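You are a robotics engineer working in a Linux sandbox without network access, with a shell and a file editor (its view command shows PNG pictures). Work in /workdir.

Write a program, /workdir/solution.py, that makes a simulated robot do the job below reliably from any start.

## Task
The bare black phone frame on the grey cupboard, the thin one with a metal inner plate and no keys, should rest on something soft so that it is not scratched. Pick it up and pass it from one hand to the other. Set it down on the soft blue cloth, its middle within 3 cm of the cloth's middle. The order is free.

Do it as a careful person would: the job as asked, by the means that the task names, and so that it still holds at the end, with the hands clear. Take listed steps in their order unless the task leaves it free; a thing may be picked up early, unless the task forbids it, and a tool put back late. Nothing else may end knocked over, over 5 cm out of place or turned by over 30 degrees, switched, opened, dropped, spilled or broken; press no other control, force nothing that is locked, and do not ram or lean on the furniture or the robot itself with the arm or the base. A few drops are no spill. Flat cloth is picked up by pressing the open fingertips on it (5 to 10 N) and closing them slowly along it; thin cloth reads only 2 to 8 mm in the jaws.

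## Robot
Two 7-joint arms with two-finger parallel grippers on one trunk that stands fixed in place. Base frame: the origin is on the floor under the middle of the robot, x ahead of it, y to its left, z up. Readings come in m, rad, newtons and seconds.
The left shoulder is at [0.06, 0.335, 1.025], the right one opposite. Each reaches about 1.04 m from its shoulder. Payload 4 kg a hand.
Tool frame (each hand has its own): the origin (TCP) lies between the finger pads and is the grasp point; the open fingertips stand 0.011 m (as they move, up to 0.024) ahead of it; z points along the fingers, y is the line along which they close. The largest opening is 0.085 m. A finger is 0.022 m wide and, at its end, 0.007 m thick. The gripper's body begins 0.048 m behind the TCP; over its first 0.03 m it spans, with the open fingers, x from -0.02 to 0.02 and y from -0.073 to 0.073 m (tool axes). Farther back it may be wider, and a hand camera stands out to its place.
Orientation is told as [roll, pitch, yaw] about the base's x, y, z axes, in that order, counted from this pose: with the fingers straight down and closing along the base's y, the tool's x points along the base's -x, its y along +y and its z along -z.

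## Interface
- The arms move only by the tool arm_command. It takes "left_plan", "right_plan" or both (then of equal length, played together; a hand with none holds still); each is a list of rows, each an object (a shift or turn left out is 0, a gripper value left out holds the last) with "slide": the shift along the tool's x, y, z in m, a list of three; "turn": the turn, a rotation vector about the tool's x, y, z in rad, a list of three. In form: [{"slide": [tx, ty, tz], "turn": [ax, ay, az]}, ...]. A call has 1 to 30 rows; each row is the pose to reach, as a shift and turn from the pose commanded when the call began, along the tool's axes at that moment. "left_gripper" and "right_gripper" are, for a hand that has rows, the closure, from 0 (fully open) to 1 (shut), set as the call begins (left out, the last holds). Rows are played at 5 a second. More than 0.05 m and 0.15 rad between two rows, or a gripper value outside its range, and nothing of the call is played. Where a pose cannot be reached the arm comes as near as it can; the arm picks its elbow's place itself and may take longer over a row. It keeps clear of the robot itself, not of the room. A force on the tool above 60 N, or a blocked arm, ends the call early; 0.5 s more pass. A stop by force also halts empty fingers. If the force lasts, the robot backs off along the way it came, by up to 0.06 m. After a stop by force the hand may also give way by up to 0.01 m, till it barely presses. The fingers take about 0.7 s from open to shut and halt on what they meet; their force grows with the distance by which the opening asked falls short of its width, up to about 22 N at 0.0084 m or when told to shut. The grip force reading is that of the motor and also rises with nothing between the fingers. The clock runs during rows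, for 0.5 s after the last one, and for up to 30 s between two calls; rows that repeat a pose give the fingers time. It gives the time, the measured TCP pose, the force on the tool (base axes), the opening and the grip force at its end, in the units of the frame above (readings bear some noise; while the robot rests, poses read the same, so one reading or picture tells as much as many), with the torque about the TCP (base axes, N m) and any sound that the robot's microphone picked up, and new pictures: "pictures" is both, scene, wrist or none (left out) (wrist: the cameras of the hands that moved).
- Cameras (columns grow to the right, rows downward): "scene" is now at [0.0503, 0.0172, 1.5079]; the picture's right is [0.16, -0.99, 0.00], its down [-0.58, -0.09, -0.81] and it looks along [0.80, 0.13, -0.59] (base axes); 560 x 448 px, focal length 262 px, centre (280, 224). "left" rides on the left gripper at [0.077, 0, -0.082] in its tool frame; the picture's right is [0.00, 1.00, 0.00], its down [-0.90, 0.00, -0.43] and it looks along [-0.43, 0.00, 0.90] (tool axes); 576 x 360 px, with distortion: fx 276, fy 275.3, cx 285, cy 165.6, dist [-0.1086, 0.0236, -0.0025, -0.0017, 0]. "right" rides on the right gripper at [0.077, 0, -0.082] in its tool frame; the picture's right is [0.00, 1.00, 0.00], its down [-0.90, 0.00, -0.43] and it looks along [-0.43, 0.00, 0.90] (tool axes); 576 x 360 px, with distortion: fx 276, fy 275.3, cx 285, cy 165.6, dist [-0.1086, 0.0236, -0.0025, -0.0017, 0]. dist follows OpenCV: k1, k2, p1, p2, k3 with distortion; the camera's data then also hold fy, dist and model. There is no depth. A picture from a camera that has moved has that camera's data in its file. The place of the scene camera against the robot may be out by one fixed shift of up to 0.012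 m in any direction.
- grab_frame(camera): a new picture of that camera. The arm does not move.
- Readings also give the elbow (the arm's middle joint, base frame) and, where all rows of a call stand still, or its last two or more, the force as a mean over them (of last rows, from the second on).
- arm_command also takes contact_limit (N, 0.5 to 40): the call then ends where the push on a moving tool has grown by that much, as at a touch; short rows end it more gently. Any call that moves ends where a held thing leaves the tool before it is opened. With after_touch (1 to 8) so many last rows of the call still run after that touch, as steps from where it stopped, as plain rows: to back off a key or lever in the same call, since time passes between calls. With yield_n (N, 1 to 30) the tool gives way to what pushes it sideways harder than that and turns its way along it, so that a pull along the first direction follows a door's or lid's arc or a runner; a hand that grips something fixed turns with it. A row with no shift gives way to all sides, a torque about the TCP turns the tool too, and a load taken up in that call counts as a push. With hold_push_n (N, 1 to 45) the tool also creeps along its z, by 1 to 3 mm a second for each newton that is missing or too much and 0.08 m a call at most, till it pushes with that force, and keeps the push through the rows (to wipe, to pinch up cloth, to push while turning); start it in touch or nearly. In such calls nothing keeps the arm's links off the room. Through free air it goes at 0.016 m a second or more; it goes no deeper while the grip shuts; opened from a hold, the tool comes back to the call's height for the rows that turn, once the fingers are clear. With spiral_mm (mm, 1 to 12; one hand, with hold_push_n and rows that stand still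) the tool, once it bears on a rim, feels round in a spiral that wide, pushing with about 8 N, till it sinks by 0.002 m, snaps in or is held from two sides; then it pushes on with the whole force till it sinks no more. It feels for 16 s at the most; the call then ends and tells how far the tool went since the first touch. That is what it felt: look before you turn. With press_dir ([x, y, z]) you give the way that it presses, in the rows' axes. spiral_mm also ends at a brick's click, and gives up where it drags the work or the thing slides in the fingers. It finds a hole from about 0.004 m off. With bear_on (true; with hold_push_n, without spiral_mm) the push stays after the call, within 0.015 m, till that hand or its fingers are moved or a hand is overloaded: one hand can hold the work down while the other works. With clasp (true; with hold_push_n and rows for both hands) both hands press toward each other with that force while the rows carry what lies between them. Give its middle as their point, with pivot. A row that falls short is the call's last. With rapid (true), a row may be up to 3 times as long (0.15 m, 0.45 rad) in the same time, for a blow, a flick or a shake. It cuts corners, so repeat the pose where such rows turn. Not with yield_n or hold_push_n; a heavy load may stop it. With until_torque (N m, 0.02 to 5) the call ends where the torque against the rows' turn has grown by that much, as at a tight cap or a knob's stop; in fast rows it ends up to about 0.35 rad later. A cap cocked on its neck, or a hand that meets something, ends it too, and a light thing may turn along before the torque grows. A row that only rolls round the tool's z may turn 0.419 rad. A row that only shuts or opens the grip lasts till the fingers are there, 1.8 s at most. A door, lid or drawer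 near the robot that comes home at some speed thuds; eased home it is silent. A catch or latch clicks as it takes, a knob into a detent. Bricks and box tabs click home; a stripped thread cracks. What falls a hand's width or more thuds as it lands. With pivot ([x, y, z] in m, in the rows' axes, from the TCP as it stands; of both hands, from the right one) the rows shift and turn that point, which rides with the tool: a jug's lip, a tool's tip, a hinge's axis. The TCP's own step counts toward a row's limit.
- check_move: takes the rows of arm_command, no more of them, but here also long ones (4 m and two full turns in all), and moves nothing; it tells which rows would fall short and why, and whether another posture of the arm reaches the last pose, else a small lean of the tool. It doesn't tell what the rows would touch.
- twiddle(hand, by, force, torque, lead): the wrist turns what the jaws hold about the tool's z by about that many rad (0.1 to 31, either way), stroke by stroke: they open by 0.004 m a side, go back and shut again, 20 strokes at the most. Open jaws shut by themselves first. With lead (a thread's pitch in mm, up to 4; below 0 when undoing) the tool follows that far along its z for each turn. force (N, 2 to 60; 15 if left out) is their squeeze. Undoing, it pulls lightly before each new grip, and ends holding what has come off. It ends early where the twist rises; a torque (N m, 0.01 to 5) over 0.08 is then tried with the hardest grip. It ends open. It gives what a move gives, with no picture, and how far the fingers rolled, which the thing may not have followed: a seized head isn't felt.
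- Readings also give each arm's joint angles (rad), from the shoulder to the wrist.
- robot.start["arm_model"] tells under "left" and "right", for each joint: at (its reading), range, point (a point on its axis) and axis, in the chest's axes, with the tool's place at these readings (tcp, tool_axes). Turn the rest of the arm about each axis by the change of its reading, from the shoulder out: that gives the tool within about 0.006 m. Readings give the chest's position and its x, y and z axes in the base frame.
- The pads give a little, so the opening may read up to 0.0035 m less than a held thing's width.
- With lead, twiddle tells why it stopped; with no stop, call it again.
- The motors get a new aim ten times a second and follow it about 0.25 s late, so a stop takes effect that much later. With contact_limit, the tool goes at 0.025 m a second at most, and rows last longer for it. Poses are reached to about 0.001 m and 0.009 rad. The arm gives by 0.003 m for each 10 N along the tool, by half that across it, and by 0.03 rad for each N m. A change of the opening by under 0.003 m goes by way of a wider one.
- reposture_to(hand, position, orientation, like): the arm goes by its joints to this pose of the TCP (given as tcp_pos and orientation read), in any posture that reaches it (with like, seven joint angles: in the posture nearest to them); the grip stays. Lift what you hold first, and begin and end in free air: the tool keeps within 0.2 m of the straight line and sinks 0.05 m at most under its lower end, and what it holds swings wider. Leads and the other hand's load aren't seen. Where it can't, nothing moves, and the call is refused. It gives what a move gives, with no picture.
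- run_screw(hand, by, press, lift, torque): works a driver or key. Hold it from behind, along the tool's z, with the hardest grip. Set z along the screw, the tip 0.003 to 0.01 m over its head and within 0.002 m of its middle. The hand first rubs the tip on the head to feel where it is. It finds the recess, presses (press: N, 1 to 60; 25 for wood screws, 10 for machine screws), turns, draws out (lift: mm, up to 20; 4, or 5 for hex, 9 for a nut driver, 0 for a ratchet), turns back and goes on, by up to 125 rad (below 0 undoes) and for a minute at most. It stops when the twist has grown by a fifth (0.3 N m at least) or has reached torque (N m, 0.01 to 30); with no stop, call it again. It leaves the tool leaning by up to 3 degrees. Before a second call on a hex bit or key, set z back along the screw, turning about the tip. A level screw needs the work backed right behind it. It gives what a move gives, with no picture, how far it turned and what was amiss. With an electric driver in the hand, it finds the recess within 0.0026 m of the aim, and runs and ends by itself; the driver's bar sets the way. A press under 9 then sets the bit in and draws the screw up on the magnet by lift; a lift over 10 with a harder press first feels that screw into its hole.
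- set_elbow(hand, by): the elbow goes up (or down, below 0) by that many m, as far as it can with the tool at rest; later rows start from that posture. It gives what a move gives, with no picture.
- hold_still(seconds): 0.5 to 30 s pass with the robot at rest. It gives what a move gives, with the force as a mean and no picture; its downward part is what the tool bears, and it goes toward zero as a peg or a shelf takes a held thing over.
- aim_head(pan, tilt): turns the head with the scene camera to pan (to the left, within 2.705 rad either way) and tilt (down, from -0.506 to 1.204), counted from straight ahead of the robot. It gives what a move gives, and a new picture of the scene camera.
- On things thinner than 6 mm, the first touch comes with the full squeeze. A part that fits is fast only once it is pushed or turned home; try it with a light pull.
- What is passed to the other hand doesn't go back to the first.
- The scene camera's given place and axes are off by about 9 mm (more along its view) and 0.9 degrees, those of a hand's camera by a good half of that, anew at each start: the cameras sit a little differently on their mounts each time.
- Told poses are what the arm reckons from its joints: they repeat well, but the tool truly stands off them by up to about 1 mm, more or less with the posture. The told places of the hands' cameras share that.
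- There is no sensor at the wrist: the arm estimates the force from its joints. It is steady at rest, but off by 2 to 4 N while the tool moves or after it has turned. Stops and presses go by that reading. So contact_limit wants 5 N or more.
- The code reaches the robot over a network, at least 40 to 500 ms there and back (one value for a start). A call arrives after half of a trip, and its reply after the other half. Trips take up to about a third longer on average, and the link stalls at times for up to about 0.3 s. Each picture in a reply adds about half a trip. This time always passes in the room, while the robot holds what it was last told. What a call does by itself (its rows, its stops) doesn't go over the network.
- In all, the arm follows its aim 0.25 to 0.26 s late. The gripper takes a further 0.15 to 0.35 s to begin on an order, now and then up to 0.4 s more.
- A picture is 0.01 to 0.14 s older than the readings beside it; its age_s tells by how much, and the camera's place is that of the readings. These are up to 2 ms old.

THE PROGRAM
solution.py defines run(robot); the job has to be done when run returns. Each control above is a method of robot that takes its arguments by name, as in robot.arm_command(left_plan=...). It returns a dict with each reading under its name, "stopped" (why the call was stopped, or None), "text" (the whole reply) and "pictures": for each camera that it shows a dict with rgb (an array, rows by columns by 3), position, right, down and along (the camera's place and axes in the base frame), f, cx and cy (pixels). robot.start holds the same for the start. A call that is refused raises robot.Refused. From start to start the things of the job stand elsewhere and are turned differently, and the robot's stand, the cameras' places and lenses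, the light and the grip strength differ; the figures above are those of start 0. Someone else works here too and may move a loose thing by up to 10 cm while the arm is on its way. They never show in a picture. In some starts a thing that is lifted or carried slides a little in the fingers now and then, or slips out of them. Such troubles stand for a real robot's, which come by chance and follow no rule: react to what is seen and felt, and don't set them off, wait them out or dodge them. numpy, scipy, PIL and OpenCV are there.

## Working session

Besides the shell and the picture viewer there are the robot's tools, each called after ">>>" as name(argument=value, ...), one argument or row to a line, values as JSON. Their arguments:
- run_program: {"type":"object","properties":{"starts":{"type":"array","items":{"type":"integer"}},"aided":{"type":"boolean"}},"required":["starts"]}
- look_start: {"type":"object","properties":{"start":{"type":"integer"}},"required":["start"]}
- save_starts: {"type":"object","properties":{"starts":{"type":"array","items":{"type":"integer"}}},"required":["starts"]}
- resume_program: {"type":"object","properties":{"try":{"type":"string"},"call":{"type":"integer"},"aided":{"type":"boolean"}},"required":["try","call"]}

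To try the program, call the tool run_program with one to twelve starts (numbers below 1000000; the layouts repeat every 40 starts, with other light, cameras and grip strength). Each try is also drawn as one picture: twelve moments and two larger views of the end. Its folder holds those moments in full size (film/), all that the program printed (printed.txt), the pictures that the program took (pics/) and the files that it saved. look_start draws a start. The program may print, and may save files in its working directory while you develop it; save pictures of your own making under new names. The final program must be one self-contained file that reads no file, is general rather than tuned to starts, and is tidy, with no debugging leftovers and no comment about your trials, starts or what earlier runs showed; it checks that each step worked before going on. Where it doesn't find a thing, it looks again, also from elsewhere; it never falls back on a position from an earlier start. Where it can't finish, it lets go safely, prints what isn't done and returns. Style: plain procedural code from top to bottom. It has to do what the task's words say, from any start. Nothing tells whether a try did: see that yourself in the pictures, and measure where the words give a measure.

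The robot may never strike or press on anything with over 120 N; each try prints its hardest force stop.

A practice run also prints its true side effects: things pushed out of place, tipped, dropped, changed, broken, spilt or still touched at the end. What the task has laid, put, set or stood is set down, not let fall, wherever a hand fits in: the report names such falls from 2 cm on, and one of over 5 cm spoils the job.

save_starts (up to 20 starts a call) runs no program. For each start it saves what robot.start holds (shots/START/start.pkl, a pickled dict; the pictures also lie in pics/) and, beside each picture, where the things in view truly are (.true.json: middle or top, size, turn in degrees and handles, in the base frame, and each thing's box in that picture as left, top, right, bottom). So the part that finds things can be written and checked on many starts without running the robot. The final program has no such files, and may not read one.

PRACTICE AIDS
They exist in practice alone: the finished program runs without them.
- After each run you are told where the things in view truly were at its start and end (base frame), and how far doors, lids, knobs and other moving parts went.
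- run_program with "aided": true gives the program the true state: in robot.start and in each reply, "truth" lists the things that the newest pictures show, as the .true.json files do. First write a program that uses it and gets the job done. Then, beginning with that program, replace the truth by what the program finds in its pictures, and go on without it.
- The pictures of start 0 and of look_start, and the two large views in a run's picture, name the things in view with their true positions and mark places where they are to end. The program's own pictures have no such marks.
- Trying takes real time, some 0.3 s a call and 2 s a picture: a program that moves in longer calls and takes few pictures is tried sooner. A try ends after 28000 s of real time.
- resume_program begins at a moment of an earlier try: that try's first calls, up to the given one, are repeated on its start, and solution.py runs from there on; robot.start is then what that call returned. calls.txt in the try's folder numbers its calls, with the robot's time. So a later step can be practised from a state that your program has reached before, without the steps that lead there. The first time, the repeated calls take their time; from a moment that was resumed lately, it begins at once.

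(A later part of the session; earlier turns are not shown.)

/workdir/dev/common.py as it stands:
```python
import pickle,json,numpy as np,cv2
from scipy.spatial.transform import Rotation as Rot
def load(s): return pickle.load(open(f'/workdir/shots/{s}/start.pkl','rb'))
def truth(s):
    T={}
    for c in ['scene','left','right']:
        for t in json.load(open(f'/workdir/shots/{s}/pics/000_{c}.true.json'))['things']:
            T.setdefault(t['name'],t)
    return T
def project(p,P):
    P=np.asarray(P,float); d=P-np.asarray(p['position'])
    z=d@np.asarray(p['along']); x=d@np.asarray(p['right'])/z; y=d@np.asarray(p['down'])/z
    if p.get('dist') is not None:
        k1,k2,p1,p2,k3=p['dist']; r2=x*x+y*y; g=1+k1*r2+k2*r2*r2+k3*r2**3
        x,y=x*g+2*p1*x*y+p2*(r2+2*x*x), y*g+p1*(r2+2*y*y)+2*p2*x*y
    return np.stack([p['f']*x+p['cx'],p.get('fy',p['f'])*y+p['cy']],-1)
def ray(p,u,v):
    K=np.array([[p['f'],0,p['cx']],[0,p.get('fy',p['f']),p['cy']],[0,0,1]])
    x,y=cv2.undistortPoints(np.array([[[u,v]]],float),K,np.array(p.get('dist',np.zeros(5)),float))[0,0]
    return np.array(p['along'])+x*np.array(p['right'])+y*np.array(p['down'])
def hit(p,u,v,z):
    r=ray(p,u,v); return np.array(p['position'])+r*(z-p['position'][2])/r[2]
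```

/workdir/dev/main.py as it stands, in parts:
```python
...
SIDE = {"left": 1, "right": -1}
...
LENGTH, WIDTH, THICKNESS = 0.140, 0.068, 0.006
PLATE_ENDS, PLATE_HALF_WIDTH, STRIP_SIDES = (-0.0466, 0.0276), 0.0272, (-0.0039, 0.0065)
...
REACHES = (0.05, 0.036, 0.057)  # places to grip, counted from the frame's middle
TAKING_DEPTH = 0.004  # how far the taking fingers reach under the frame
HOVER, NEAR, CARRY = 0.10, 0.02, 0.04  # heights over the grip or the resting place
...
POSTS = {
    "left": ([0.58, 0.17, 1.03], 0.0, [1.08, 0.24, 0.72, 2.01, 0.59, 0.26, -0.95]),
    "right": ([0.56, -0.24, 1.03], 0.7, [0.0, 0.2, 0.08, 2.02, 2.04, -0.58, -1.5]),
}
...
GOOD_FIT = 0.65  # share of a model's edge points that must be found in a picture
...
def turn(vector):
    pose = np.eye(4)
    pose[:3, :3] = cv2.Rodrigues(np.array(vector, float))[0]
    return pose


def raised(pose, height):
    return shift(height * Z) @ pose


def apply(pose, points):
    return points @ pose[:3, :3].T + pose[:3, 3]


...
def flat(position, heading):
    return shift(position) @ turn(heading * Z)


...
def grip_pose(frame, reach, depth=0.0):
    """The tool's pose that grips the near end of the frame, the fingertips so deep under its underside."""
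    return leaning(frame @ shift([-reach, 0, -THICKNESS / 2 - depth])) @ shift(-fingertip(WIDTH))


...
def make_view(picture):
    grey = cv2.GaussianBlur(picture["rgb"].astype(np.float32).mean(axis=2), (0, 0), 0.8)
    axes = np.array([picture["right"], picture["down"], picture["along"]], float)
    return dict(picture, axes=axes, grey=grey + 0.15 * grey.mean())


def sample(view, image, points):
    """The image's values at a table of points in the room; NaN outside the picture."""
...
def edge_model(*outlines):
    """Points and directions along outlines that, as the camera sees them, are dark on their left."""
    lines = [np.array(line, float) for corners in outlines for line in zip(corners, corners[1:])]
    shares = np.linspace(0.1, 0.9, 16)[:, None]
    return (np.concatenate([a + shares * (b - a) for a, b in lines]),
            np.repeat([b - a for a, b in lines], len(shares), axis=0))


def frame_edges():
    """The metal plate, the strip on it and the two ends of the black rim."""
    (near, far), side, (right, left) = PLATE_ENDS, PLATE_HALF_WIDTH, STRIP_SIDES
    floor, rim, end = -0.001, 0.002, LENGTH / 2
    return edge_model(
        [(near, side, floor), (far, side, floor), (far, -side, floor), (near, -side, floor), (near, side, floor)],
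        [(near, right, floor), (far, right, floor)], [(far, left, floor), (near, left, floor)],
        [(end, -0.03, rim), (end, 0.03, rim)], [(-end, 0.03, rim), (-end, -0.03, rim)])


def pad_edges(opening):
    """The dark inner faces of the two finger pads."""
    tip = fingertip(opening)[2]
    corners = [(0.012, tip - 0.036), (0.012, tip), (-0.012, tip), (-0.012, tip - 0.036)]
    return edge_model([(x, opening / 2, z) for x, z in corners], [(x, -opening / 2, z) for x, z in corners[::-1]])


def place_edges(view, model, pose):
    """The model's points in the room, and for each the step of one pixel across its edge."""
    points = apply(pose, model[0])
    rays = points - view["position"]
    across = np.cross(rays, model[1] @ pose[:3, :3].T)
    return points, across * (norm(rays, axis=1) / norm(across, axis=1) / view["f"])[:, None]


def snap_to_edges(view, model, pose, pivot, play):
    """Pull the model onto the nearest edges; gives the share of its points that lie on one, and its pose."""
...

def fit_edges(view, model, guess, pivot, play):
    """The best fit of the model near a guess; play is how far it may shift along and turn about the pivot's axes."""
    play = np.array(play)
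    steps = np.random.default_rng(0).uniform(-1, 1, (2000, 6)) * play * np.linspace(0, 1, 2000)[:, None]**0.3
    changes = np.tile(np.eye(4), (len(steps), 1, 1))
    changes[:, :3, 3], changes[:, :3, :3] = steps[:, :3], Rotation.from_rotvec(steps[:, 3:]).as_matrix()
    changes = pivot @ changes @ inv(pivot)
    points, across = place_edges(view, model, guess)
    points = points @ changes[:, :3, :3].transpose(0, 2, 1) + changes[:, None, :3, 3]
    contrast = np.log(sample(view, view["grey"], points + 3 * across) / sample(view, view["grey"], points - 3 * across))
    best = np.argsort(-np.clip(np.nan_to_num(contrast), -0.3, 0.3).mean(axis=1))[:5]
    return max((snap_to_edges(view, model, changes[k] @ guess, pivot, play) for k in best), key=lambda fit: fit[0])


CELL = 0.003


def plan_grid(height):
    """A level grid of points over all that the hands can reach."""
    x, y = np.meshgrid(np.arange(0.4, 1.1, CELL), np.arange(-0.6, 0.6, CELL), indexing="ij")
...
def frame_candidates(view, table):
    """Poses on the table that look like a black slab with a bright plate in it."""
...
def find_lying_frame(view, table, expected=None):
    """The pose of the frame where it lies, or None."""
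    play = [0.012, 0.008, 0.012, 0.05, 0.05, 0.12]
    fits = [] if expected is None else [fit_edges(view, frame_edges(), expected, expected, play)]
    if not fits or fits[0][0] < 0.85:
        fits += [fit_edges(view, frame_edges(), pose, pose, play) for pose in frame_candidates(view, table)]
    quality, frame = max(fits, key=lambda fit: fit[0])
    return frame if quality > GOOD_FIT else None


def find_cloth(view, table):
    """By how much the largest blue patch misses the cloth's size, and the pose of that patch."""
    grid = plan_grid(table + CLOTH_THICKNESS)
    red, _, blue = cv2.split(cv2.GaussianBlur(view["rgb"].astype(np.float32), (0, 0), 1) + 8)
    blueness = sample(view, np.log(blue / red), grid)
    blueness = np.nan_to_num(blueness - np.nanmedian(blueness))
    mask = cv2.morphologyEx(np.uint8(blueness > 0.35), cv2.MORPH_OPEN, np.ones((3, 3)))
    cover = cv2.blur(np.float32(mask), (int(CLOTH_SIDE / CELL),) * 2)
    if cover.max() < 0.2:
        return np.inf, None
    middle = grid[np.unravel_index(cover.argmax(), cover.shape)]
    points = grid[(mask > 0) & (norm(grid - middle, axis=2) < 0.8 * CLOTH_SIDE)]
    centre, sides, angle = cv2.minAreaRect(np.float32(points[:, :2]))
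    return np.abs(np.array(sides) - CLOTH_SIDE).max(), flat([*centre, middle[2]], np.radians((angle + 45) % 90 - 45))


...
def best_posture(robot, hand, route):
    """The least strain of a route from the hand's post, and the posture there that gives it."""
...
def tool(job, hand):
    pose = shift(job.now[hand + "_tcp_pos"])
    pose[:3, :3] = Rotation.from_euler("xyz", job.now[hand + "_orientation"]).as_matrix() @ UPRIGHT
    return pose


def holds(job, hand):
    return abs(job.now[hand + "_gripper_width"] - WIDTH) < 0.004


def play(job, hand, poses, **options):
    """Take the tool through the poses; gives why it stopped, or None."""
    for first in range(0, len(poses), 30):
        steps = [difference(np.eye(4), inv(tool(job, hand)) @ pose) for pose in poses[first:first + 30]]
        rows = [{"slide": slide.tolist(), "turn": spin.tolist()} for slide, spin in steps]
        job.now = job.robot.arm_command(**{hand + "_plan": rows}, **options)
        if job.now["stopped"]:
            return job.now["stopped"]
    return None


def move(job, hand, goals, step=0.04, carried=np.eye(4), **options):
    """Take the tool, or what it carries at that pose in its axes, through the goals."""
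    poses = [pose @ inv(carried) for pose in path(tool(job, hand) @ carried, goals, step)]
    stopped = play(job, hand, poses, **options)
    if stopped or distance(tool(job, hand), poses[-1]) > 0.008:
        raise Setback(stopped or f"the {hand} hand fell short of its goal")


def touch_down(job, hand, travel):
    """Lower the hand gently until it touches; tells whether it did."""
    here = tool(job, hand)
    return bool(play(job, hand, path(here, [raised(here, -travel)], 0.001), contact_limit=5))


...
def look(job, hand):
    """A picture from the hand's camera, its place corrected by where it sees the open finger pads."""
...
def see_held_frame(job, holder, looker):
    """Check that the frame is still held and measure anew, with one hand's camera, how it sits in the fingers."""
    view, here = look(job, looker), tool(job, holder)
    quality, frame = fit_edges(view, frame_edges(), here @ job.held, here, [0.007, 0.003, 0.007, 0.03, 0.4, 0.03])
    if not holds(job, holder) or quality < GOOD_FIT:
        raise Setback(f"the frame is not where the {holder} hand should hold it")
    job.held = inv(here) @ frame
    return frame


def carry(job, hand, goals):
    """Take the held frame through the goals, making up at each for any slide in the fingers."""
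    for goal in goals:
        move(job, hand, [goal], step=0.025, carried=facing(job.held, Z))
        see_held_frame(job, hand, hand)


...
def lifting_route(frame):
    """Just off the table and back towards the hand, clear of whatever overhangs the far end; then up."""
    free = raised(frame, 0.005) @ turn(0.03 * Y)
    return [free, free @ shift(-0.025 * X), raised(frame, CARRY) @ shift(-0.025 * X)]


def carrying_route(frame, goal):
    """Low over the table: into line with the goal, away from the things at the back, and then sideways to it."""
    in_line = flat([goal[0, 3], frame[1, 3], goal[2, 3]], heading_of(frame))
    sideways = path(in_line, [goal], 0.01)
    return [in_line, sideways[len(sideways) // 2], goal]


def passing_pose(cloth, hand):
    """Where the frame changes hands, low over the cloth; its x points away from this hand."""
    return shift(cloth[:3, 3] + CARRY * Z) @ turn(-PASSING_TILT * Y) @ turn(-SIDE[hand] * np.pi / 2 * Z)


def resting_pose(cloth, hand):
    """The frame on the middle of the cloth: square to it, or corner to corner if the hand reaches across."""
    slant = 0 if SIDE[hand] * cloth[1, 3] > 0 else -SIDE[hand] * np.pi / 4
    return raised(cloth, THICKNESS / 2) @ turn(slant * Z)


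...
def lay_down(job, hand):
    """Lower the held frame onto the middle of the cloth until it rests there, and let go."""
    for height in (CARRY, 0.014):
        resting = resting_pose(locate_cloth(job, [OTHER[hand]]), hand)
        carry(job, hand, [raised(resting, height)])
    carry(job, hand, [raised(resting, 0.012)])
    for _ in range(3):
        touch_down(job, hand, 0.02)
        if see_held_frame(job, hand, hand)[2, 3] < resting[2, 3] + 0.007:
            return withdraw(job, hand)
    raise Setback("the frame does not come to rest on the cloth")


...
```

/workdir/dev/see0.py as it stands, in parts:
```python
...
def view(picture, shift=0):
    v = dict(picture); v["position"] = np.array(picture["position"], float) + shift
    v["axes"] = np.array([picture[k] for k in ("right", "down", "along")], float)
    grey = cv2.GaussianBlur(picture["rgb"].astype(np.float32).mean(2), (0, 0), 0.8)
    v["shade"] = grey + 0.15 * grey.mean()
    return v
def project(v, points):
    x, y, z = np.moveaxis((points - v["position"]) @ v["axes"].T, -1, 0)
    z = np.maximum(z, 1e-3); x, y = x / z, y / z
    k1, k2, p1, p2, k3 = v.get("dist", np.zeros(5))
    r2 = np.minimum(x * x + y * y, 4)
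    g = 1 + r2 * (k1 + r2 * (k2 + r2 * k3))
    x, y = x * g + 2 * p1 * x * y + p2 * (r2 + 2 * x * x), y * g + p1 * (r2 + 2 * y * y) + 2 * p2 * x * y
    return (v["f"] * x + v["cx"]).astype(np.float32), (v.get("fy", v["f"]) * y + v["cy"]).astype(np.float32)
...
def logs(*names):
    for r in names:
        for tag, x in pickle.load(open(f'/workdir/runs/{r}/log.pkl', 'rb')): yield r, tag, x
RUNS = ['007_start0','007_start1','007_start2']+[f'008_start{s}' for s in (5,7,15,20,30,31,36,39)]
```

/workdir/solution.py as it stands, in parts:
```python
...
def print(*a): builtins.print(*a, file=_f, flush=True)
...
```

```bash
cd /workdir/dev; cat > p2.py <<'E'
import main as M, numpy as np, pickle, time, sys
from main import *
from see0 import logs, RUNS
np.set_printoptions(precision=1,suppress=True,linewidth=200)
def tr(x,n='phone frame'):
    t=[t for t in x.get('truth',[]) if t['name']==n]
    return t[0] if t else None
class R:
    def grab_frame(s,camera): return s.x
job=None;last=None
HL=inv(grip_pose(np.eye(4),.05)); HR=inv(grip_pose(turn(np.pi*Z),.05,.003))
for r,tag,x in logs(*RUNS):
    if r!=last: job=SimpleNamespace(robot=R(),mount_fit=dict.fromkeys(SIDE,.5),mount_error=dict.fromkeys(SIDE,np.zeros(3))); last=r; print(); print(r,end=' ')
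    job.robot.x=x; job.now=x
    if tag=='look': look(job,'left'); look(job,'right')
    cfg={'lift':('left','left'),'carry':('left','left'),'rpre':('left','right'),'rnear':('left','right'),'rin':('left','right'),'over':('right','right'),'down':('right','right')}.get(tag)
    if cfg and holds(job,cfg[0]):
        holder,looker=cfg; v=look(job,looker); here=tool(job,holder); H=HL if holder=='left' else HR
        q,F=fit_edges(v,frame_edges(),here@H,here,[0.007, 0.003, 0.007, 0.03, 0.4, 0.03])
        t=tr(x); D=inv(here@H)@F
        print('|',tag,int(q*100),(F[:3,3]-t['centre'])*1e3,np.round(np.degrees(Rotation.from_matrix(D[:3,:3]).as_rotvec()),1),end=' ')
E
python3 p2.py; cat > p3.py <<'E'
import main as M, time
from main import *
from common import load
st=load(0); robot=SimpleNamespace(start=st)
np.set_printoptions(precision=2,suppress=True,linewidth=200)
for cx in(.674,.774):
  for cy in(-.073,-.173):
    cloth=flat([cx,cy,.805],0); row=[]
    for dx,dy in((0,.14),(0,.32),(.1,.16),(.1,.3),(0,.42),(.1,.4),(.05,.22)):
        lying=flat([cx+dx,cy+dy,.803],0); hand='left'
        route = [raised(lying, HOVER), lying] + lifting_route(lying) + carrying_route(lying, passing_pose(cloth,hand))
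        t=time.time(); c,q=best_posture(robot,hand,[grip_pose(p,.05) for p in route]); row.append('%.2f(%.1f,%.1fs)'%(c,np.abs(q-POSTS[hand][2]).max(),time.time()-t))
    for taker in('right','left'):
        passing, resting = passing_pose(cloth, taker), resting_pose(cloth, taker)
        route = [raised(passing, 0.06), passing, raised(resting, CARRY), resting, raised(resting, HOVER)]
        c,q=best_posture(robot,taker,[grip_pose(p,.05) for p in route]); row.append(taker+' %.2f(%.1f)'%(c,np.abs(q-POSTS[taker][2]).max()))
    print(cx,cy,*row)
E
echo; python3 p3.py
```

```text
007_start0 | lift 95 [-0.6 -0.3 -0.5] [0.3 0.2 0.1] | lift 95 [-1.3 -0.  -0.1] [ 0.5  0.2 -0.5] | carry 92 [-1.1 -0.  -0.3] [ 0.3  0.1 -0.4] | rpre 91 [-1.5 -0.3 -0.4] [-0.2 -0.7  0.4] | rnear 95 [-1.3 -0.5  0.6] [-0.  -1.7  0.1] | rin 95 [-0.5 -0.6  0.1] [ 0.1 -1.7  0.1] | over 93 [-0.5  0.2  0.7] [ 0.1 -5.1  0.3] | down 93 [-1.5  0.7  0.2] [ 0.3 -2.8  0.4] 
007_start1 | lift 95 [-1.1  0.1  0.3] [-0.3 -0.1 -0.1] | carry 93 [0.5 0.1 0.7] [-0.3 -0.  -0. ] | rpre 92 [-0.1 -0.1  0.5] [ 0.1 -1.  -0.1] | rnear 89 [ 0.  -0.2  1.3] [-0.  -1.  -0.1] | rin 91 [ 0.2 -1.3  0.6] [-0.2 -0.9 -0.1] | over 94 [0.3 0.2 1.1] [-0.2 -0.4 -0.1] | down 94 [-0.4  0.8  0.7] [-0.  -1.3  0.1] 
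007_start2 | lift 95 [-0.2 -0.2  0.4] [0.1 0.5 0.2] | carry 91 [-0.4  0.9  0.8] [0.  0.6 0.2] | rpre 78 [-0.4  0.2  0.4] [-0.8 -0.4  0.4] | rnear 94 [-1.1 -0.4  1.5] [-0.7 -1.3  0.3] | rin 95 [-1.1 -0.3  1. ] [-0.1 -0.9  0.2] | over 95 [-0.5 -0.6  1. ] [ 0.1 -0.2  0.2] | down 95 [-0.8 -0.1  0. ] [-0.1 -0.2  0.2] 
008_start5 | lift 85 [-0.6 -0.2  0.8] [-1.   0.8  0.8] | carry 94 [-0.3  0.1  1.2] [-0.4  4.4  0.5] | rpre 95 [-0.8 -1.1 -0.2] [-0.6  1.7  0.6] | rnear 94 [-0.6 -1.   0.1] [-1.3  2.2  0.8] | rin 95 [-0.4 -0.6  0.4] [-0.9  2.   0.7] 
008_start7 | lift 95 [-1.6  0.1 -0.3] [-0.1  0.6 -0.3] | carry 92 [-1.3  0.1 -0.6] [-0.1  0.4 -0.3] | rpre 90 [-1.2 -0.8  0.3] [-1.3 -0.7 -0.2] | rnear 95 [ 0.3 -1.   1. ] [-0.5 -1.1 -0.1] | rin 95 [-0.7 -1.1  1.1] [-0.2 -0.9  0. ] | over 94 [-1.1 -0.4  0.4] [-0.3 -0.9 -0.2] | down 93 [-1.  -0.2  0.3] [-0.5 -1.  -0.1] 
008_start15 | lift 94 [-0.3  0.2  0.7] [1.1 0.3 1. ] | carry 93 [-0.2  0.8  1.2] [ 0.  10.7  0.7] | rpre 90 [-1.6 -2.9  1.4] [-0.8  6.5  0.9] | rnear 89 [ 0.7 -0.5 -4.9] [ 0.8 13.4  1. ] | rin 95 [-0.7 -1.4 -0.7] [0.  8.9 0.9] 
008_start20 | lift 95 [-1.   0.3  0.4] [-0.4  1.2 -0.2] | carry 89 [-0.2 -0.   0.4] [-0.8  0.6 -0.3] | rpre 95 [ 0.2 -0.6  2. ] [-0.8 -1.1  0.2] | rnear 95 [ 0.1 -0.7  2.3] [ 0.3 -0.8  0.1] | rin 95 [-0.1 -0.5  1.9] [-0.  -0.8  0.1] | over 93 [-0.8 -0.8  2.4] [ 0.  -0.9  0.2] | down 92 [-1.  -0.5  1.3] [-0.1 -0.7  0.2] 
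008_start30 | lift 79 [-1.1 -0.5  1.7] [ 1.2 14.7 -0.9] | carry 82 [-1.2 -0.1  1. ] [ 0.5 16.6 -0.6] | rpre 83 [-1.8 -1.6  6.1] [-1.5  9.7  0.7] | rnear 81 [-1.  -1.3  3.5] [ 0.2 13.1  0.2] | rin 94 [ 0.6  0.3 -2. ] [ 0.5 18.9  0.2] 
008_start31 | lift 96 [-0.9  0.7  0.9] [-0.   0.2  0.1] | carry 91 [-0.3  0.7  0.5] [-0.2  0.3  0. ] | rpre 92 [-0.8 -0.7  0.8] [ 0.2 -1.3  0.2] | rnear 95 [-0.9 -0.7  1.4] [ 0.3 -1.4  0. ] | rin 95 [-0.7 -1.4  0.8] [-0.  -1.   0.1] | over 94 [-1.1  0.5  1.6] [-0.2 -1.  -0.2] | down 95 [-1.4  0.4  2.4] [-0.1 -1.4 -0.3] 
008_start36 | lift 80 [-0.1 -1.2  0.2] [-0.4 15.9  0.4] | carry 85 [-1.1  0.5  0.5] [ 0.6 16.8  0.3] | rpre 95 [-0.4  0.7 -2.3] [ 0.4 21.4  1.1] | rnear 95 [-0.3  1.1 -2.5] [-0.  21.   1.3] | rin 95 [-0.6  1.4 -2.5] [-0.2 20.7  1.4] 
008_start39 | lift 95 [-0.1  0.   0.4] [-0.5  0.6  0.4] | carry 88 [ 0.   0.3 -0. ] [-0.4  0.5  0.4] | rpre 92 [ 1.4 -0.5  2.8] [ 0.3 -0.3  0.5] | rnear 89 [ 1.1 -0.5  2.5] [ 0.  -0.8  0.6] | rin 95 [ 1.1 -0.4  2.4] [ 0.2 -0.7  0.4] | over 93 [0.3 0.3 2. ] [-0.3  0.1  0.3] | down 95 [-0.1  1.   2.6] [-0.   0.2  0.2] 
0.674 -0.073 0.25(0.0,0.0s) 0.26(0.0,0.0s) 0.02(0.0,0.0s) 0.02(0.0,0.0s) 0.45(0.0,0.0s) 0.04(0.0,0.0s) 0.01(0.0,0.0s) right 0.23(0.2) left 0.36(0.4)
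0.674 -0.173 0.59(0.0,0.0s) 0.35(0.0,0.0s) 0.43(0.0,0.0s) 0.35(0.0,0.0s) 0.35(0.0,0.0s) 0.35(0.0,0.0s) 0.35(0.0,0.0s) right 0.59(0.1) left 1.08(0.6)
0.774 -0.073 0.02(0.0,0.0s) 0.02(0.0,0.0s) 0.10(0.0,0.0s) 0.58(0.0,0.0s) 0.30(0.1,0.3s) 0.57(0.2,0.3s) 0.02(0.0,0.0s) right 0.27(0.2) left 0.26(0.6)
0.774 -0.173 0.62(0.2,0.3s) 0.04(0.0,0.0s) 0.41(0.2,0.3s) 0.60(0.0,0.0s) 0.21(0.0,0.0s) 0.39(0.1,0.3s) 0.07(0.1,0.3s) right 0.63(0.1) left 0.67(0.6)
```

```bash
cd /workdir/dev; python3 - <<'E'
s=open('main.py').read()
a=s.index("def fit_edges("); b=s.index("CELL = 0.003")
s=s[:a]+'''def fit_edges(view, model, guess, pivot, play):
    """The best fit of the model near a guess; play is how far it may shift along and turn about the pivot's axes."""
    play, fit = np.array(play), (0, guess)
    for share in (1, 0.4):
        steps = np.random.default_rng(0).uniform(-share, share, (1500, 6)) * play
        steps[0] = 0
        changes = np.tile(np.eye(4), (len(steps), 1, 1))
        changes[:, :3, 3], changes[:, :3, :3] = steps[:, :3], Rotation.from_rotvec(steps[:, 3:]).as_matrix()
        changes = pivot @ changes @ inv(pivot)
        points, across = place_edges(view, model, fit[1])
        points = points @ changes[:, :3, :3].transpose(0, 2, 1) + changes[:, None, :3, 3]
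        light, dark = (sample(view, view["grey"], points + pixels * across) for pixels in (3, -3))
        contrast = np.clip(np.nan_to_num(np.log(light / dark)), -0.3, 0.3).mean(axis=1)
        starts = changes[[0, *np.argsort(-contrast)[:6]]] @ fit[1]
        fit = max((snap_to_edges(view, model, pose, pivot, play) for pose in starts), key=lambda fit: fit[0])
    return fit


'''+s[b:]
s=s.replace("TAKING_DEPTH = 0.004","TAKING_DEPTH = 0.005")
s=s.replace("    carry(job, hand, [raised(resting, 0.012)])","    carry(job, hand, [raised(resting, 0.012) @ turn(0.02 * Y)])")
open('main.py','w').write(s)
E
time python3 p2.py | grep -E "start(5|15|30|36|39)"
```

```text
008_start5 | lift 85 [-0.6 -0.2  0.7] [-1.   0.8  0.9] | carry 95 [-0.3  0.2  1.2] [-0.3  4.4  0.5] | rpre 95 [-0.8 -1.  -0.2] [-0.7  1.6  0.6] | rnear 94 [-0.6 -0.9 -0. ] [-1.2  2.2  0.8] | rin 95 [-0.4 -0.5  0.3] [-0.9  2.   0.7] 
008_start15 | lift 93 [-0.4  0.2  0.8] [1.1 0.3 1. ] | carry 94 [-0.2  0.8  1.2] [ 0.1 10.7  0.7] | rpre 91 [-1.6 -2.9  1.6] [-1.5  6.3  1. ] | rnear 89 [ 0.4 -0.8 -4.8] [ 1.  13.3  0.9] | rin 95 [-1.  -1.6 -0.6] [-0.1  8.9  0.9] 
008_start30 | lift 82 [-1.  -0.5  1.7] [ 1.4 14.8 -0.9] | carry 82 [-1.1 -0.1  1. ] [ 0.5 16.6 -0.6] | rpre 93 [ 1.  -0.1 -2.5] [-0.4 21.3  0.3] | rnear 95 [ 0.8 -0.4 -1.6] [ 1.1 19.8  0.1] | rin 93 [ 0.7  0.4 -2.1] [ 0.4 19.   0.2] 
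008_start36 | lift 82 [ 0.2 -1.3  0. ] [ 0.4 14.5  0.3] | carry 84 [-1.1  0.5  0.4] [ 0.7 16.8  0.3] | rpre 95 [-0.4  0.8 -2.3] [ 0.3 21.4  1.1] | rnear 95 [-0.3  1.  -2.5] [-0.1 21.   1.3] | rin 95 [-0.6  1.4 -2.6] [-0.1 20.7  1.4] 
008_start39 | lift 95 [-0.1  0.   0.4] [-0.4  0.7  0.4] | carry 89 [ 0.1  0.3 -0. ] [-0.3  0.4  0.5] | rpre 92 [ 1.4 -0.5  2.7] [ 0.5 -0.3  0.4] | rnear 89 [ 1.1 -0.5  2.5] [ 0.  -0.7  0.6] | rin 95 [ 1.  -0.4  2.4] [ 0.2 -0.7  0.4] | over 93 [0.3 0.3 2. ] [-0.2  0.1  0.3] | down 95 [-0.1  1.   2.6] [-0.1  0.2  0.2] 
real	0m8.176s
user	0m7.767s
sys	0m0.788s
```

```bash
cd /workdir/dev; cat > dbg.py <<'E'
import numpy as np, cv2
from main import *
import see0
def overlay(v,F,model=None,scale=3,crop=(0,330,170,410),colour=(255,0,0),im=None):
    model=model or frame_edges()
    if im is None: im=cv2.resize((255*(v['rgb']/255)**.7).astype(np.uint8),None,fx=scale,fy=scale,interpolation=cv2.INTER_CUBIC)
    for a,b in zip(*see0.project(v,apply(F,model[0]))):
        cv2.circle(im,(int(round(((a+.5)*scale-.5)*16)),int(round(((b+.5)*scale-.5)*16))),18,colour,-1,cv2.LINE_AA,4)
    return im if crop is None else im[crop[0]*scale:crop[1]*scale,crop[2]*scale:crop[3]*scale]
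E
cat > p4.py <<'E'
from dbg import *
from see0 import logs
class R:
    def grab_frame(s,camera): return s.x
last=None;ims=[]
HL=inv(grip_pose(np.eye(4),.05))
for r,tag,x in logs('008_start15','008_start36'):
    if r!=last: job=SimpleNamespace(robot=R(),mount_fit=dict.fromkeys(SIDE,.5),mount_error=dict.fromkeys(SIDE,np.zeros(3))); last=r
    job.robot.x=x; job.now=x
    if tag=='look': look(job,'left'); look(job,'right')
    if tag=='carry':
        v=look(job,'left'); here=tool(job,'left'); q,F0=fit_edges(v,frame_edges(),here@HL,here,[0.007, 0.003, 0.007, 0.03, 0.4, 0.03])
    if tag=='rnear':
        v=look(job,'right'); here=tool(job,'left')
        q,F=fit_edges(v,frame_edges(),here@HL,here,[0.007, 0.003, 0.007, 0.03, 0.4, 0.03])
        ims.append(overlay(v,F,im=overlay(v,F0,crop=None,colour=(0,255,0))))
cv2.imwrite('../pics/s.png',np.hstack(ims)[...,::-1])
E
python3 p4.py
```

```text
(no output)
```

View /workdir/pics/s.png

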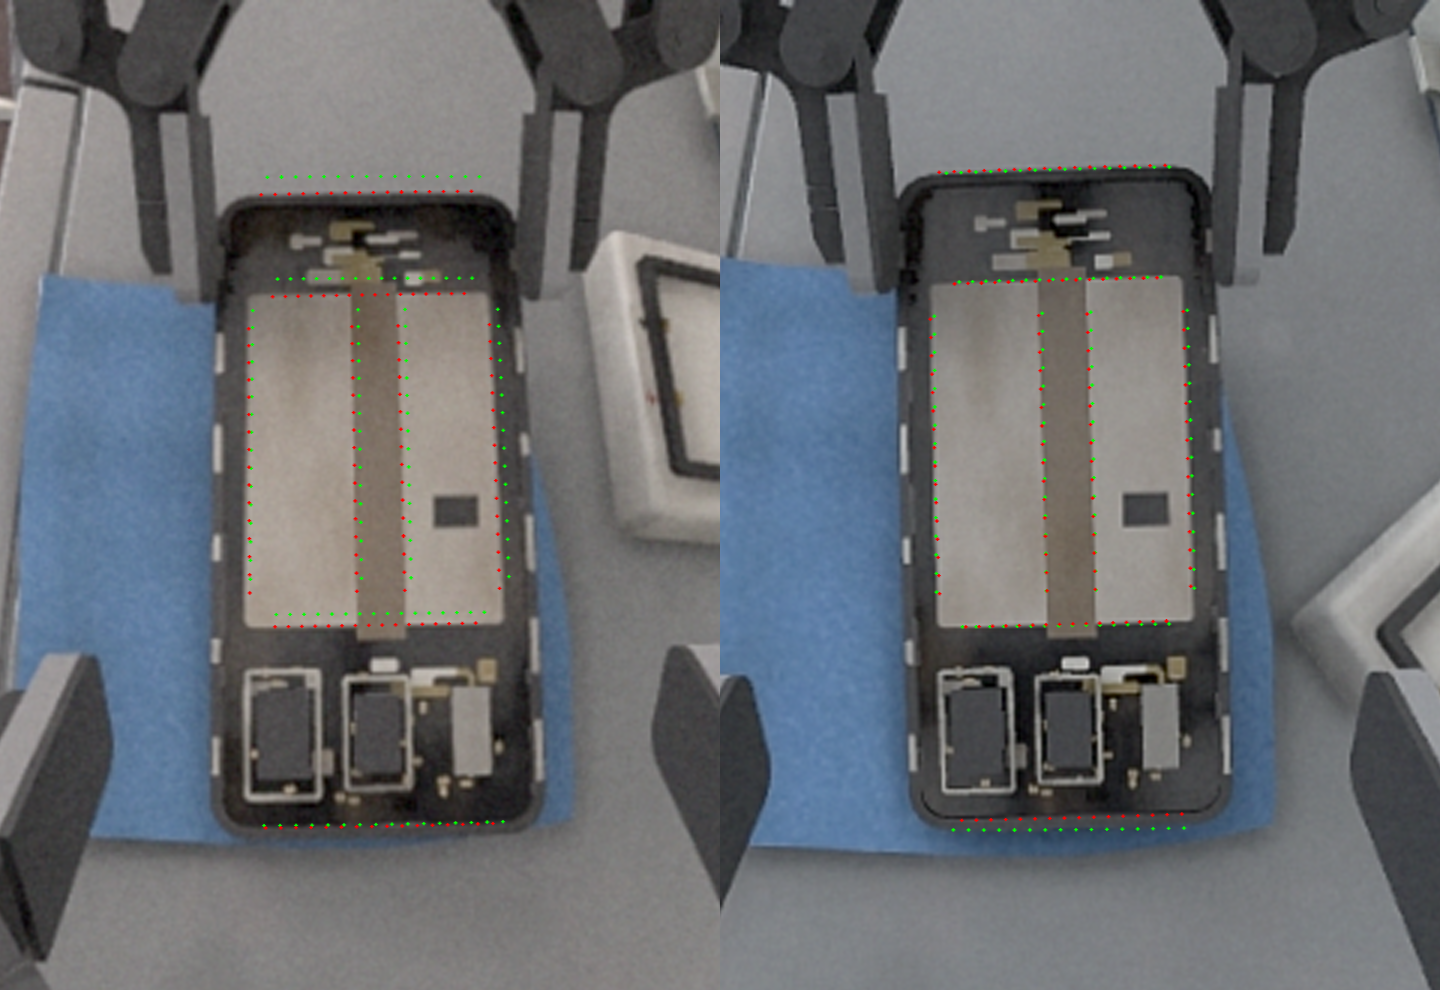

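```bash
cd /workdir/dev; sed -i 's/astype(np.float32).mean(axis=2), (0, 0), 0.8)/astype(np.float32).max(axis=2), (0, 0), 0.8)/' main.py; python3 p2.py | sed 's/  */ /g' | cut -c1-420; python3 p1.py | awk '{print $1,$2,$3,$4,$5,$6,$7,$8,$9,$10}' | grep -v " [lr] 0 \[[89]"
```

```text
007_start0 | lift 95 [-0.6 -0.3 -0.5] [0.2 0.2 0.1] | lift 95 [-1.3 -0. -0.1] [ 0.5 0.2 -0.5] | carry 92 [-1.1 -0. -0.3] [ 0.3 0.1 -0.5] | rpre 90 [-1.5 -0.4 -0.3] [-0.2 -0.8 0.4] | rnear 95 [-1.4 -0.5 0.7] [-0.2 -1.7 0.1] | rin 95 [-0.6 -0.6 0.2] [-0. -1.8 0.1] | over 93 [-0.5 0.2 0.9] [ 0. -5.3 0.3] | down 93 [-1.4 0.7 0.2] [ 0.4 -2.8 0.4] 
007_start1 | lift 95 [-1.1 0.1 0.4] [-0.3 -0.1 -0.1] | carry 93 [0.5 0.1 0.7] [-0.3 0. 0. ] | rpre 92 [-0. -0. 0.4] [ 0.1 -1. -0.1] | rnear 88 [ 0.1 -0.2 1.3] [-0. -0.9 -0.2] | rin 90 [ 0.2 -1.3 0.5] [-0.1 -0.9 -0.1] | over 94 [0.3 0.2 1.2] [-0. -0.5 -0.1] | down 95 [-0.4 0.8 0.8] [ 0. -1.4 0.1] 
007_start2 | lift 95 [-0.2 -0.2 0.5] [0.3 0.6 0.2] | carry 91 [-0.4 0.9 0.8] [0. 0.6 0.2] | rpre 90 [-0.9 -0.3 1.8] [-0.8 -1.1 0.5] | rnear 91 [-1. -0.4 1.2] [-0.9 -1.1 0.4] | rin 95 [-1.1 -0.3 1. ] [-0.1 -0.9 0.2] | over 94 [-0.5 -0.6 1. ] [ 0. -0.2 0.2] | down 95 [-0.8 -0.1 -0. ] [-0. -0.2 0.2] 
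008_start5 | lift 86 [-0.6 -0.2 0.8] [-0.9 0.7 0.8] | carry 93 [-0.3 0.2 1.2] [-0.1 4.3 0.5] | rpre 95 [-0.7 -1. -0.2] [-0.7 1.7 0.6] | rnear 94 [-0.6 -0.9 -0. ] [-1.3 2.2 0.8] | rin 95 [-0.6 -0.4 0.3] [-0.9 2. 0.7] 
008_start7 | lift 95 [-1.6 0.1 -0.2] [-0.1 0.6 -0.3] | carry 92 [-1.3 0.1 -0.6] [-0.2 0.4 -0.3] | rpre 89 [-1.2 -0.8 0.5] [-1.7 -0.9 -0.1] | rnear 95 [ 0.3 -1. 0.9] [-0.6 -0.9 -0.1] | rin 94 [-0.7 -1. 0.9] [-0.2 -0.8 0. ] | over 94 [-1. -0.4 0.3] [-0.3 -0.9 -0.2] | down 94 [-0.8 -0.2 0.1] [-0.5 -0.9 -0.1] 
008_start15 | lift 94 [-0.4 0.2 0.8] [1. 0.4 1. ] | carry 94 [-0.2 0.8 1.3] [ 0.1 10.7 0.7] | rpre 88 [ 1. -1.6 -5.9] [ 0.4 14.6 1.1] | rnear 94 [-1.2 -1.7 -0.7] [0.4 9.1 0.7] | rin 95 [-1. -1.6 -0.7] [-0.1 9. 0.9] 
008_start20 | lift 95 [-1. 0.3 0.4] [-0.4 1.2 -0.3] | carry 90 [-0.2 -0.1 0.3] [-0.6 0.6 -0.3] | rpre 95 [ 0.3 -0.4 1.6] [-0.4 -1. 0.1] | rnear 95 [ 0.1 -0.7 2.3] [ 0.1 -0.8 0.1] | rin 95 [-0.1 -0.5 1.9] [-0.1 -0.8 0.1] | over 93 [-0.8 -0.8 2.3] [ 0.1 -0.8 0.1] | down 93 [-1. -0.5 1.3] [-0.2 -0.7 0.3] 
008_start30 | lift 81 [-0.9 -0.5 1.6] [ 1.5 14.8 -0.9] | carry 82 [-1.1 -0.2 0.9] [ 0.5 16.6 -0.6] | rpre 95 [-0.2 -0.4 0.7] [-0.2 15.4 0.1] | rnear 93 [ 0.8 -0.4 -1.6] [ 1. 19.8 0.1] | rin 93 [ 0.6 0.4 -2.1] [ 0.4 19. 0.2] 
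008_start31 | lift 96 [-0.9 0.8 0.8] [-0.1 0.2 0. ] | carry 91 [-0.3 0.7 0.5] [-0.2 0.3 0. ] | rpre 91 [-0.8 -0.7 0.8] [ 0.3 -1.3 0.2] | rnear 95 [-1.2 -0.5 1.3] [ 0.4 -1.4 0. ] | rin 95 [-0.9 -1.2 0.6] [ 0. -0.9 0.1] | over 94 [-0.9 0.7 1.4] [-0.1 -1. -0.2] | down 95 [-1.2 0.6 2.3] [-0.2 -1.4 -0.3] 
008_start36 | lift 82 [ 0.2 -1.3 0. ] [ 0.5 14.6 0.3] | carry 85 [-1.1 0.5 0.4] [ 0.6 16.8 0.3] | rpre 89 [-1. 0.8 -0.4] [-0.3 16.8 1.2] | rnear 95 [-0.4 1. -2.5] [ 0.2 21. 1.3] | rin 94 [-1.6 0.9 0.2] [ 0.5 16.8 1.2] 
008_start39 | lift 95 [-0.2 0. 0.4] [-0.4 0.7 0.4] | carry 88 [ 0. 0.3 -0. ] [-0.4 0.5 0.4] | rpre 91 [ 1.4 -0.5 2.8] [ 0.3 -0.4 0.4] | rnear 89 [ 1.2 -0.5 2.4] [ 0. -0.7 0.6] | rin 91 [ 1.1 -0.4 2.4] [ 0.2 -0.6 0.5] | over 93 [0.3 0.3 2. ] [-0.2 0.1 0.3] | down 95 [-0.1 1. 2.6] [-0.1 0.2 0.2] 
start0 look r 0 [75, 17, 50, 51, 17, 17]
start1 look r 2 [25, 27, 37, 21, 14, 10]
start2 look r 4 [19, 23, 42, 18, 43, 21]
start5 near l 0 [78, 20, 31, 6, 21, 44]
start7 look r 4 [18, 37, 18, 17, 44, 36]
start20 look r 2 [23, 47, 48, 28, 35, 28]
start30 look r 0 [67, 35, 38, 28, 45, 31]
t 0.57 0.46       
```

```bash
cd /workdir/dev; cat > p5.py <<'E'
import main as M, numpy as np, pickle, time, sys
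from main import *
from see0 import logs, RUNS
np.set_printoptions(precision=1,suppress=True,linewidth=200)
def tr(x,n='phone frame'):
    t=[t for t in x.get('truth',[]) if t['name']==n]
    return t[0] if t else None
class R:
    def grab_frame(s,camera): return s.x
job=None;last=None
HL=inv(grip_pose(np.eye(4),.05)); HR=inv(grip_pose(turn(np.pi*Z),.05,.003))
P,T=frame_edges(); n=len(P)
models={'both':{'left':(P,T),'right':(P,T)},'far':{'left':(P[:n-16],T[:n-16]),'right':(np.delete(P,range(n-32,n-16),0),np.delete(T,range(n-32,n-16),0))},'none':{h:(P[:n-32],T[:n-32]) for h in SIDE}}
res={}
for r,tag,x in logs(*RUNS):
    if r!=last: job=SimpleNamespace(robot=R(),mount_fit=dict.fromkeys(SIDE,.5),mount_error=dict.fromkeys(SIDE,np.zeros(3))); last=r
    job.robot.x=x; job.now=x
    if tag=='look': look(job,'left'); look(job,'right')
    cfg={'lift':('left','left'),'carry':('left','left'),'rpre':('left','right'),'rnear':('left','right'),'rin':('left','right'),'over':('right','right'),'down':('right','right')}.get(tag)
    if cfg and holds(job,cfg[0]):
        holder,looker=cfg; v=look(job,looker); here=tool(job,holder); H=HL if holder=='left' else HR
        for name,m in models.items():
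            q,F=fit_edges(v,m[looker],here@H,here,[0.007, 0.003, 0.007, 0.03, 0.4, 0.03])
            t=tr(x); D=inv(here@H)@F
            res.setdefault((tag,name),[]).append((q*100,(F[2,3]-t['centre'][2])*1e3,np.degrees(Rotation.from_matrix(D[:3,:3]).as_rotvec())[1]))
for k,v in res.items():
    v=np.array(v); print(k,'qmin %.0f'%v[:,0].min(),'z',v[:,1],'pitch',v[:,2])
E
python3 p5.py | sed 's/  */ /g'
```

```text
('lift', 'both') qmin 81 z [-0.5 -0.1 0.4 0.5 0.8 -0.2 0.8 0.4 1.6 0.8 0. 0.4] pitch [ 0.2 0.2 -0.1 0.6 0.7 0.6 0.4 1.2 14.8 0.2 14.6 0.7]
('lift', 'far') qmin 84 z [-1. -0.3 -0. 0.1 0.7 -0.5 0.3 0.3 0.7 0.3 -0.8 0.3] pitch [ 0. 0.1 -0.3 0.3 0.6 0.4 0.1 1.1 15.1 -0.1 15. 0.6]
('lift', 'none') qmin 94 z [-1. -0.4 -0.1 0.1 0.6 -0.4 0.1 0.2 0.8 0.3 -0.9 0.2] pitch [-0.3 -0.6 -0.6 -0.1 -0.1 0.1 -0.4 0. 15.2 -0.4 14.6 0. ]
('carry', 'both') qmin 83 z [-0.3 0.7 0.8 1.2 -0.6 1.3 0.3 0.9 0.5 0.4 -0. ] pitch [ 0.1 0. 0.6 4.3 0.4 10.7 0.6 16.6 0.3 16.8 0.5]
('carry', 'far') qmin 87 z [-0.5 0.4 0.4 1. -0.8 0.4 0.2 0.5 -0.1 -0.5 -0.2] pitch [ 0. -0.2 0.4 4.3 0.2 10.6 0.5 16.6 -0.1 17.1 0.4]
('carry', 'none') qmin 94 z [-0.6 0.3 0.4 0.9 -0.8 0.4 0.2 0.4 -0.1 -0.6 -0.2] pitch [-0.5 -0.7 -0.1 3.2 0.1 10. 0.2 15.8 -0.3 16.7 0.1]
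('rpre', 'both') qmin 89 z [-0.3 0.4 1.8 -0.2 0.5 -5.9 1.6 0.7 0.8 -0.4 2.8] pitch [-0.8 -1. -1.1 1.7 -0.9 14.6 -1. 15.4 -1.3 16.8 -0.4]
('rpre', 'far') qmin 88 z [-1.5 -0.2 0.4 -1.1 -0.3 -0.6 0.5 0.6 -0.3 -0.9 1.6] pitch [-0.1 -0.7 -0.3 2.3 -0.5 8.1 -0.3 15.4 -0.8 17.8 0.3]
('rpre', 'none') qmin 87 z [-1.7 -0.4 0.1 -1.5 -0.7 -0.7 0.2 0.2 -0.7 -0.9 1.4] pitch [ 0.5 -0. 0.8 3.9 1.2 8.9 0.3 17. 0.6 18.1 1.6]
('rnear', 'both') qmin 89 z [ 0.7 1.3 1.2 -0. 0.9 -0.7 2.3 -1.6 1.3 -2.5 2.4] pitch [-1.7 -0.9 -1.1 2.2 -0.9 9.1 -0.8 19.8 -1.4 21. -0.7]
('rnear', 'far') qmin 87 z [-0.7 0.9 0.1 -0.7 0.2 -0.8 1.2 1.1 -0. -0.7 1.4] pitch [-0.9 -0.7 -0.5 2.6 -0.6 9.3 -0.1 15.8 -0.6 17.9 -0.1]
('rnear', 'none') qmin 85 z [-0.9 0.6 -0.1 -0.9 -0.2 -1.1 0.9 0.7 -0.1 -0.7 1.1] pitch [-0.4 0.4 0.1 3.2 0.7 10.1 0.7 17.4 -0.2 18.1 0.7]
('rin', 'both') qmin 90 z [ 0.2 0.5 1. 0.3 0.9 -0.7 1.9 -2.1 0.6 0.2 2.4] pitch [-1.8 -0.9 -0.9 2. -0.8 9. -0.8 19. -0.9 16.8 -0.6]
('rin', 'far') qmin 89 z [-1. 0. 0. -0.5 0.1 -1.2 0.9 0.6 0. -0.3 1.8] pitch [-1.1 -0.6 -0.3 2.5 -0.4 9.4 -0.3 15.7 -0.6 17.5 -0.3]
('rin', 'none') qmin 87 z [-1.4 -0.2 -0.3 -0.7 -0.2 -1.6 0.7 0.4 -0.2 -0.4 1.5] pitch [-0.3 0. 0.5 3.1 0.5 10.5 0.3 16.2 0.2 17.5 0.5]
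('over', 'both') qmin 93 z [0.9 1.2 1. 0.3 2.3 1.4 2. ] pitch [-5.3 -0.5 -0.2 -0.9 -0.8 -1. 0.1]
('over', 'far') qmin 92 z [-0.9 1. 0.2 0. 0.9 0.7 1.3] pitch [-4.5 -0.3 0.3 -0.7 -0. -0.6 0.4]
('over', 'none') qmin 94 z [-1. 0.7 0.1 -0.2 0.7 0.6 1.1] pitch [-3.9 0.5 0.7 0.1 0.7 0. 1.3]
('down', 'both') qmin 94 z [ 0.2 0.8 -0. 0.1 1.3 2.3 2.6] pitch [-2.8 -1.4 -0.2 -0.9 -0.7 -1.4 0.2]
('down', 'far') qmin 95 z [-1.1 0.4 -0.8 -0.3 0.2 0.7 1.8] pitch [-2.1 -1.2 0.3 -0.6 -0.1 -0.6 0.6]
('down', 'none') qmin 94 z [-1.3 0.3 -1. -0.5 0. 0.6 1.6] pitch [-1.6 -0.6 0.6 -0.1 0.6 -0.1 1.4]
```

```bash
cd /workdir/dev; python3 - <<'E'
s=open('main.py').read()
a=s.index("def frame_edges("); b=s.index("def pad_edges")
s=s[:a]+'''def frame_edges(with_rim):
    """The metal plate and the strip on it, which measure best; the rim's two ends tell the frame from other things."""
    (near, far), side, (right, left) = PLATE_ENDS, PLATE_HALF_WIDTH, STRIP_SIDES
    floor, top, end = -0.001, 0.002, LENGTH / 2
    plate = [(near, side, floor), (far, side, floor), (far, -side, floor), (near, -side, floor), (near, side, floor)]
    strip = [(near, right, floor), (far, right, floor)], [(far, left, floor), (near, left, floor)]
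    rim = [(end, -0.03, top), (end, 0.03, top)], [(-end, 0.03, top), (-end, -0.03, top)]
    return edge_model(plate, *strip, *(rim if with_rim else ()))


'''+s[b:]
a=s.index("    play = [0.012, 0.008, 0.012"); b=s.index("def find_cloth")
s=s[:a]+'''    model, play = frame_edges(with_rim=True), np.array([0.012, 0.008, 0.012, 0.05, 0.05, 0.12])
    fits = [] if expected is None else [fit_edges(view, model, expected, expected, play)]
    if not fits or fits[0][0] < 0.85:
        fits += [fit_edges(view, model, pose, pose, play) for pose in frame_candidates(view, table)]
    quality, frame = max(fits, key=lambda fit: fit[0])
    return snap_to_edges(view, frame_edges(with_rim=False), frame, frame, play)[1] if quality > GOOD_FIT else None


'''+s[b:]
s=s.replace('''    quality, frame = fit_edges(view, frame_edges(), here @ job.held, here, [0.007, 0.003, 0.007, 0.03, 0.4, 0.03])''','''    play = [0.007, 0.003, 0.007, 0.03, 0.4, 0.03]
    quality, frame = fit_edges(view, frame_edges(with_rim=False), here @ job.held, here, play)''')
s=s.replace("TAKING_DEPTH = 0.005","TAKING_DEPTH = 0.004")
# name clash: the function that plays rows
s=s.replace("def play(job, hand, poses","def send_rows(job, hand, poses").replace("stopped = play(job","stopped = send_rows(job").replace("bool(play(job","bool(send_rows(job")
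open('main.py','w').write(s)
E
cat > hook.py <<'E'


# ---- development wrapper
import pickle as _pickle, sys as _sys, time as _time
_run = run
def run(robot):
    log, notes = [], open("notes.txt", "w")
    def note(*a): print(*a, file=notes, flush=True)
    def stack():
        f, names = _sys._getframe(2), []
        while f and f.f_code.co_name != "run":
            names.append(f.f_code.co_name); f = f.f_back
        return ">".join(n for n in names[::-1] if n not in ("send_rows", "wrapped"))
    class Proxy:
        start, Refused = robot.start, robot.Refused
        def __getattr__(self, name):
            def call(**kw):
                r = getattr(robot, name)(**kw); tag = stack(); log.append((tag, name, r))
                hand = kw.get("hand") or kw.get("camera") or ("left" if "left_plan" in kw else "right")
                if name == "grab_frame":
                    t = [t for t in r.get("truth", []) if t["name"] == "phone frame"]
                    note(len(log), tag, hand, "PIC", *[(t["centre"], t["yaw"], t["tilt"], t["foot_top_z"]) for t in t])
                else:
                    note(len(log), tag, hand, "t", r["clock"], r[hand + "_tcp_pos"], "w", r[hand + "_gripper_width"], "F", r[hand + "_force"], "el", np.round(r[hand + "_elbow"], 2).tolist(), r["stopped"] or "")
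                return r
            return call
    def spy(name):
        f = globals()[name]
        def wrapped(*a, **k):
            out = f(*a, **k)
            T = out[1] if isinstance(out, tuple) else out
            extra = "%.3f" % out[0] if isinstance(out, tuple) else ""
            note("      ->", name, extra, None if T is None else (np.round(T[:3, 3], 4).tolist(), np.round(Rotation.from_matrix(T[:3, :3]).as_euler("xyz", degrees=True), 1).tolist()))
            return out
        globals()[name] = wrapped
    if not globals().get("_spied"):
        for n in ("find_lying_frame", "find_cloth", "see_held_frame"): spy(n)
    try: _run(Proxy())
    finally: _pickle.dump(log, open("log.pkl", "wb"))
E
cat > build.sh <<'E'
#!/bin/bash
cd /workdir/dev
if [ "$1" = dev ]; then cat main.py hook.py > ../solution.py; else cp main.py ../solution.py; fi
python3 -c "import ast;ast.parse(open('/workdir/solution.py').read())" && wc -l ../solution.py
E
chmod +x build.sh; ./build.sh dev
```

```text
696 ../solution.py
```

>>> run_program(
  starts=[30],
  aided=true,
)

```text
start 30: the program ran to its end; ended at 100 s after 61 calls; force stops 0; side effects: none; picture: runs/009_start30/film.png
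truly, at the start (base frame, m): phone frame middle [0.875, -0.012, 0.803], turned -90.0 degrees; wiping cloth middle [0.774, -0.173, 0.803], its own corners [[0.7, -0.104, 0.805], [0.706, -0.241, 0.803], [0.843, -0.24, 0.803], [0.837, -0.102, 0.803]], 100% lying open; flat battery middle [0.753, 0.21, 0.802], turned -94.0 degrees; new battery middle [0.753, 0.3, 0.802], turned -84.0 degrees; steel dish middle [0.78, -0.34, 0.818], turned -90.0 degrees
truly, at the end (base frame, m): phone frame middle [0.77, -0.17, 0.808], turned 90.0 degrees; wiping cloth middle [0.773, -0.173, 0.803], its own corners [[0.7, -0.105, 0.805], [0.706, -0.241, 0.803], [0.843, -0.24, 0.803], [0.837, -0.102, 0.803]], 100% lying open; flat battery middle [0.753, 0.21, 0.802], turned -94.0 degrees; new battery middle [0.753, 0.3, 0.802], turned -84.0 degrees; steel dish middle [0.78, -0.34, 0.818], turned -90.0 degrees; sim trays drawer middle [1.019, 0.204, 1.026], slid to 0.0 (shut 0.0, open 0.113); speakers drawer middle [1.019, 0.115, 1.026], slid to -0.0 (shut 0.0, open 0.113); ports drawer middle [1.019, 0.204, 0.974], slid to 0.0 (shut 0.0, open 0.113); flex strips drawer middle [1.019, 0.115, 0.974], slid to 0.0 (shut 0.0, open 0.113)
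truly, parts that move: speakers drawer slides from 0 (shut) to 113 (open) mm: -0 at the start, -0 to -0 on the way, -0 at the end; flex strips drawer slides from 0 (shut) to 113 (open) mm: 0 at the start, 0 to 0 on the way, 0 at the end; sockets drawer slides from 0 (shut) to 113 (open) mm: -0 at the start, -0 to -0 on the way, -0 at the end; picks drawer slides from 0 (shut) to 113 (open) mm: 0 at the start, 0 to 0 on the way, 0 at the end; shields drawer slides from 0 (shut) to 113 (open) mm: -0 at the start, -0 to -0 on the way, -0 at the end; odds drawer slides from 0 (shut) to 113 (open) mm: -0 at the start, -0 to -0 on the way, -0 at the end; buzzers drawer slides from 0 (shut) to 113 (open) mm: 0 at the start, 0 to 0 on the way, 0 at the end; antennas drawer slides from 0 (shut) to 113 (open) mm: -0 at the start, -0 to -0 on the way, -0 at the end
Setback: the blue cloth is not to be seen
Done: the frame changed hands and lies 0.4 cm from the cloth's middle.
```

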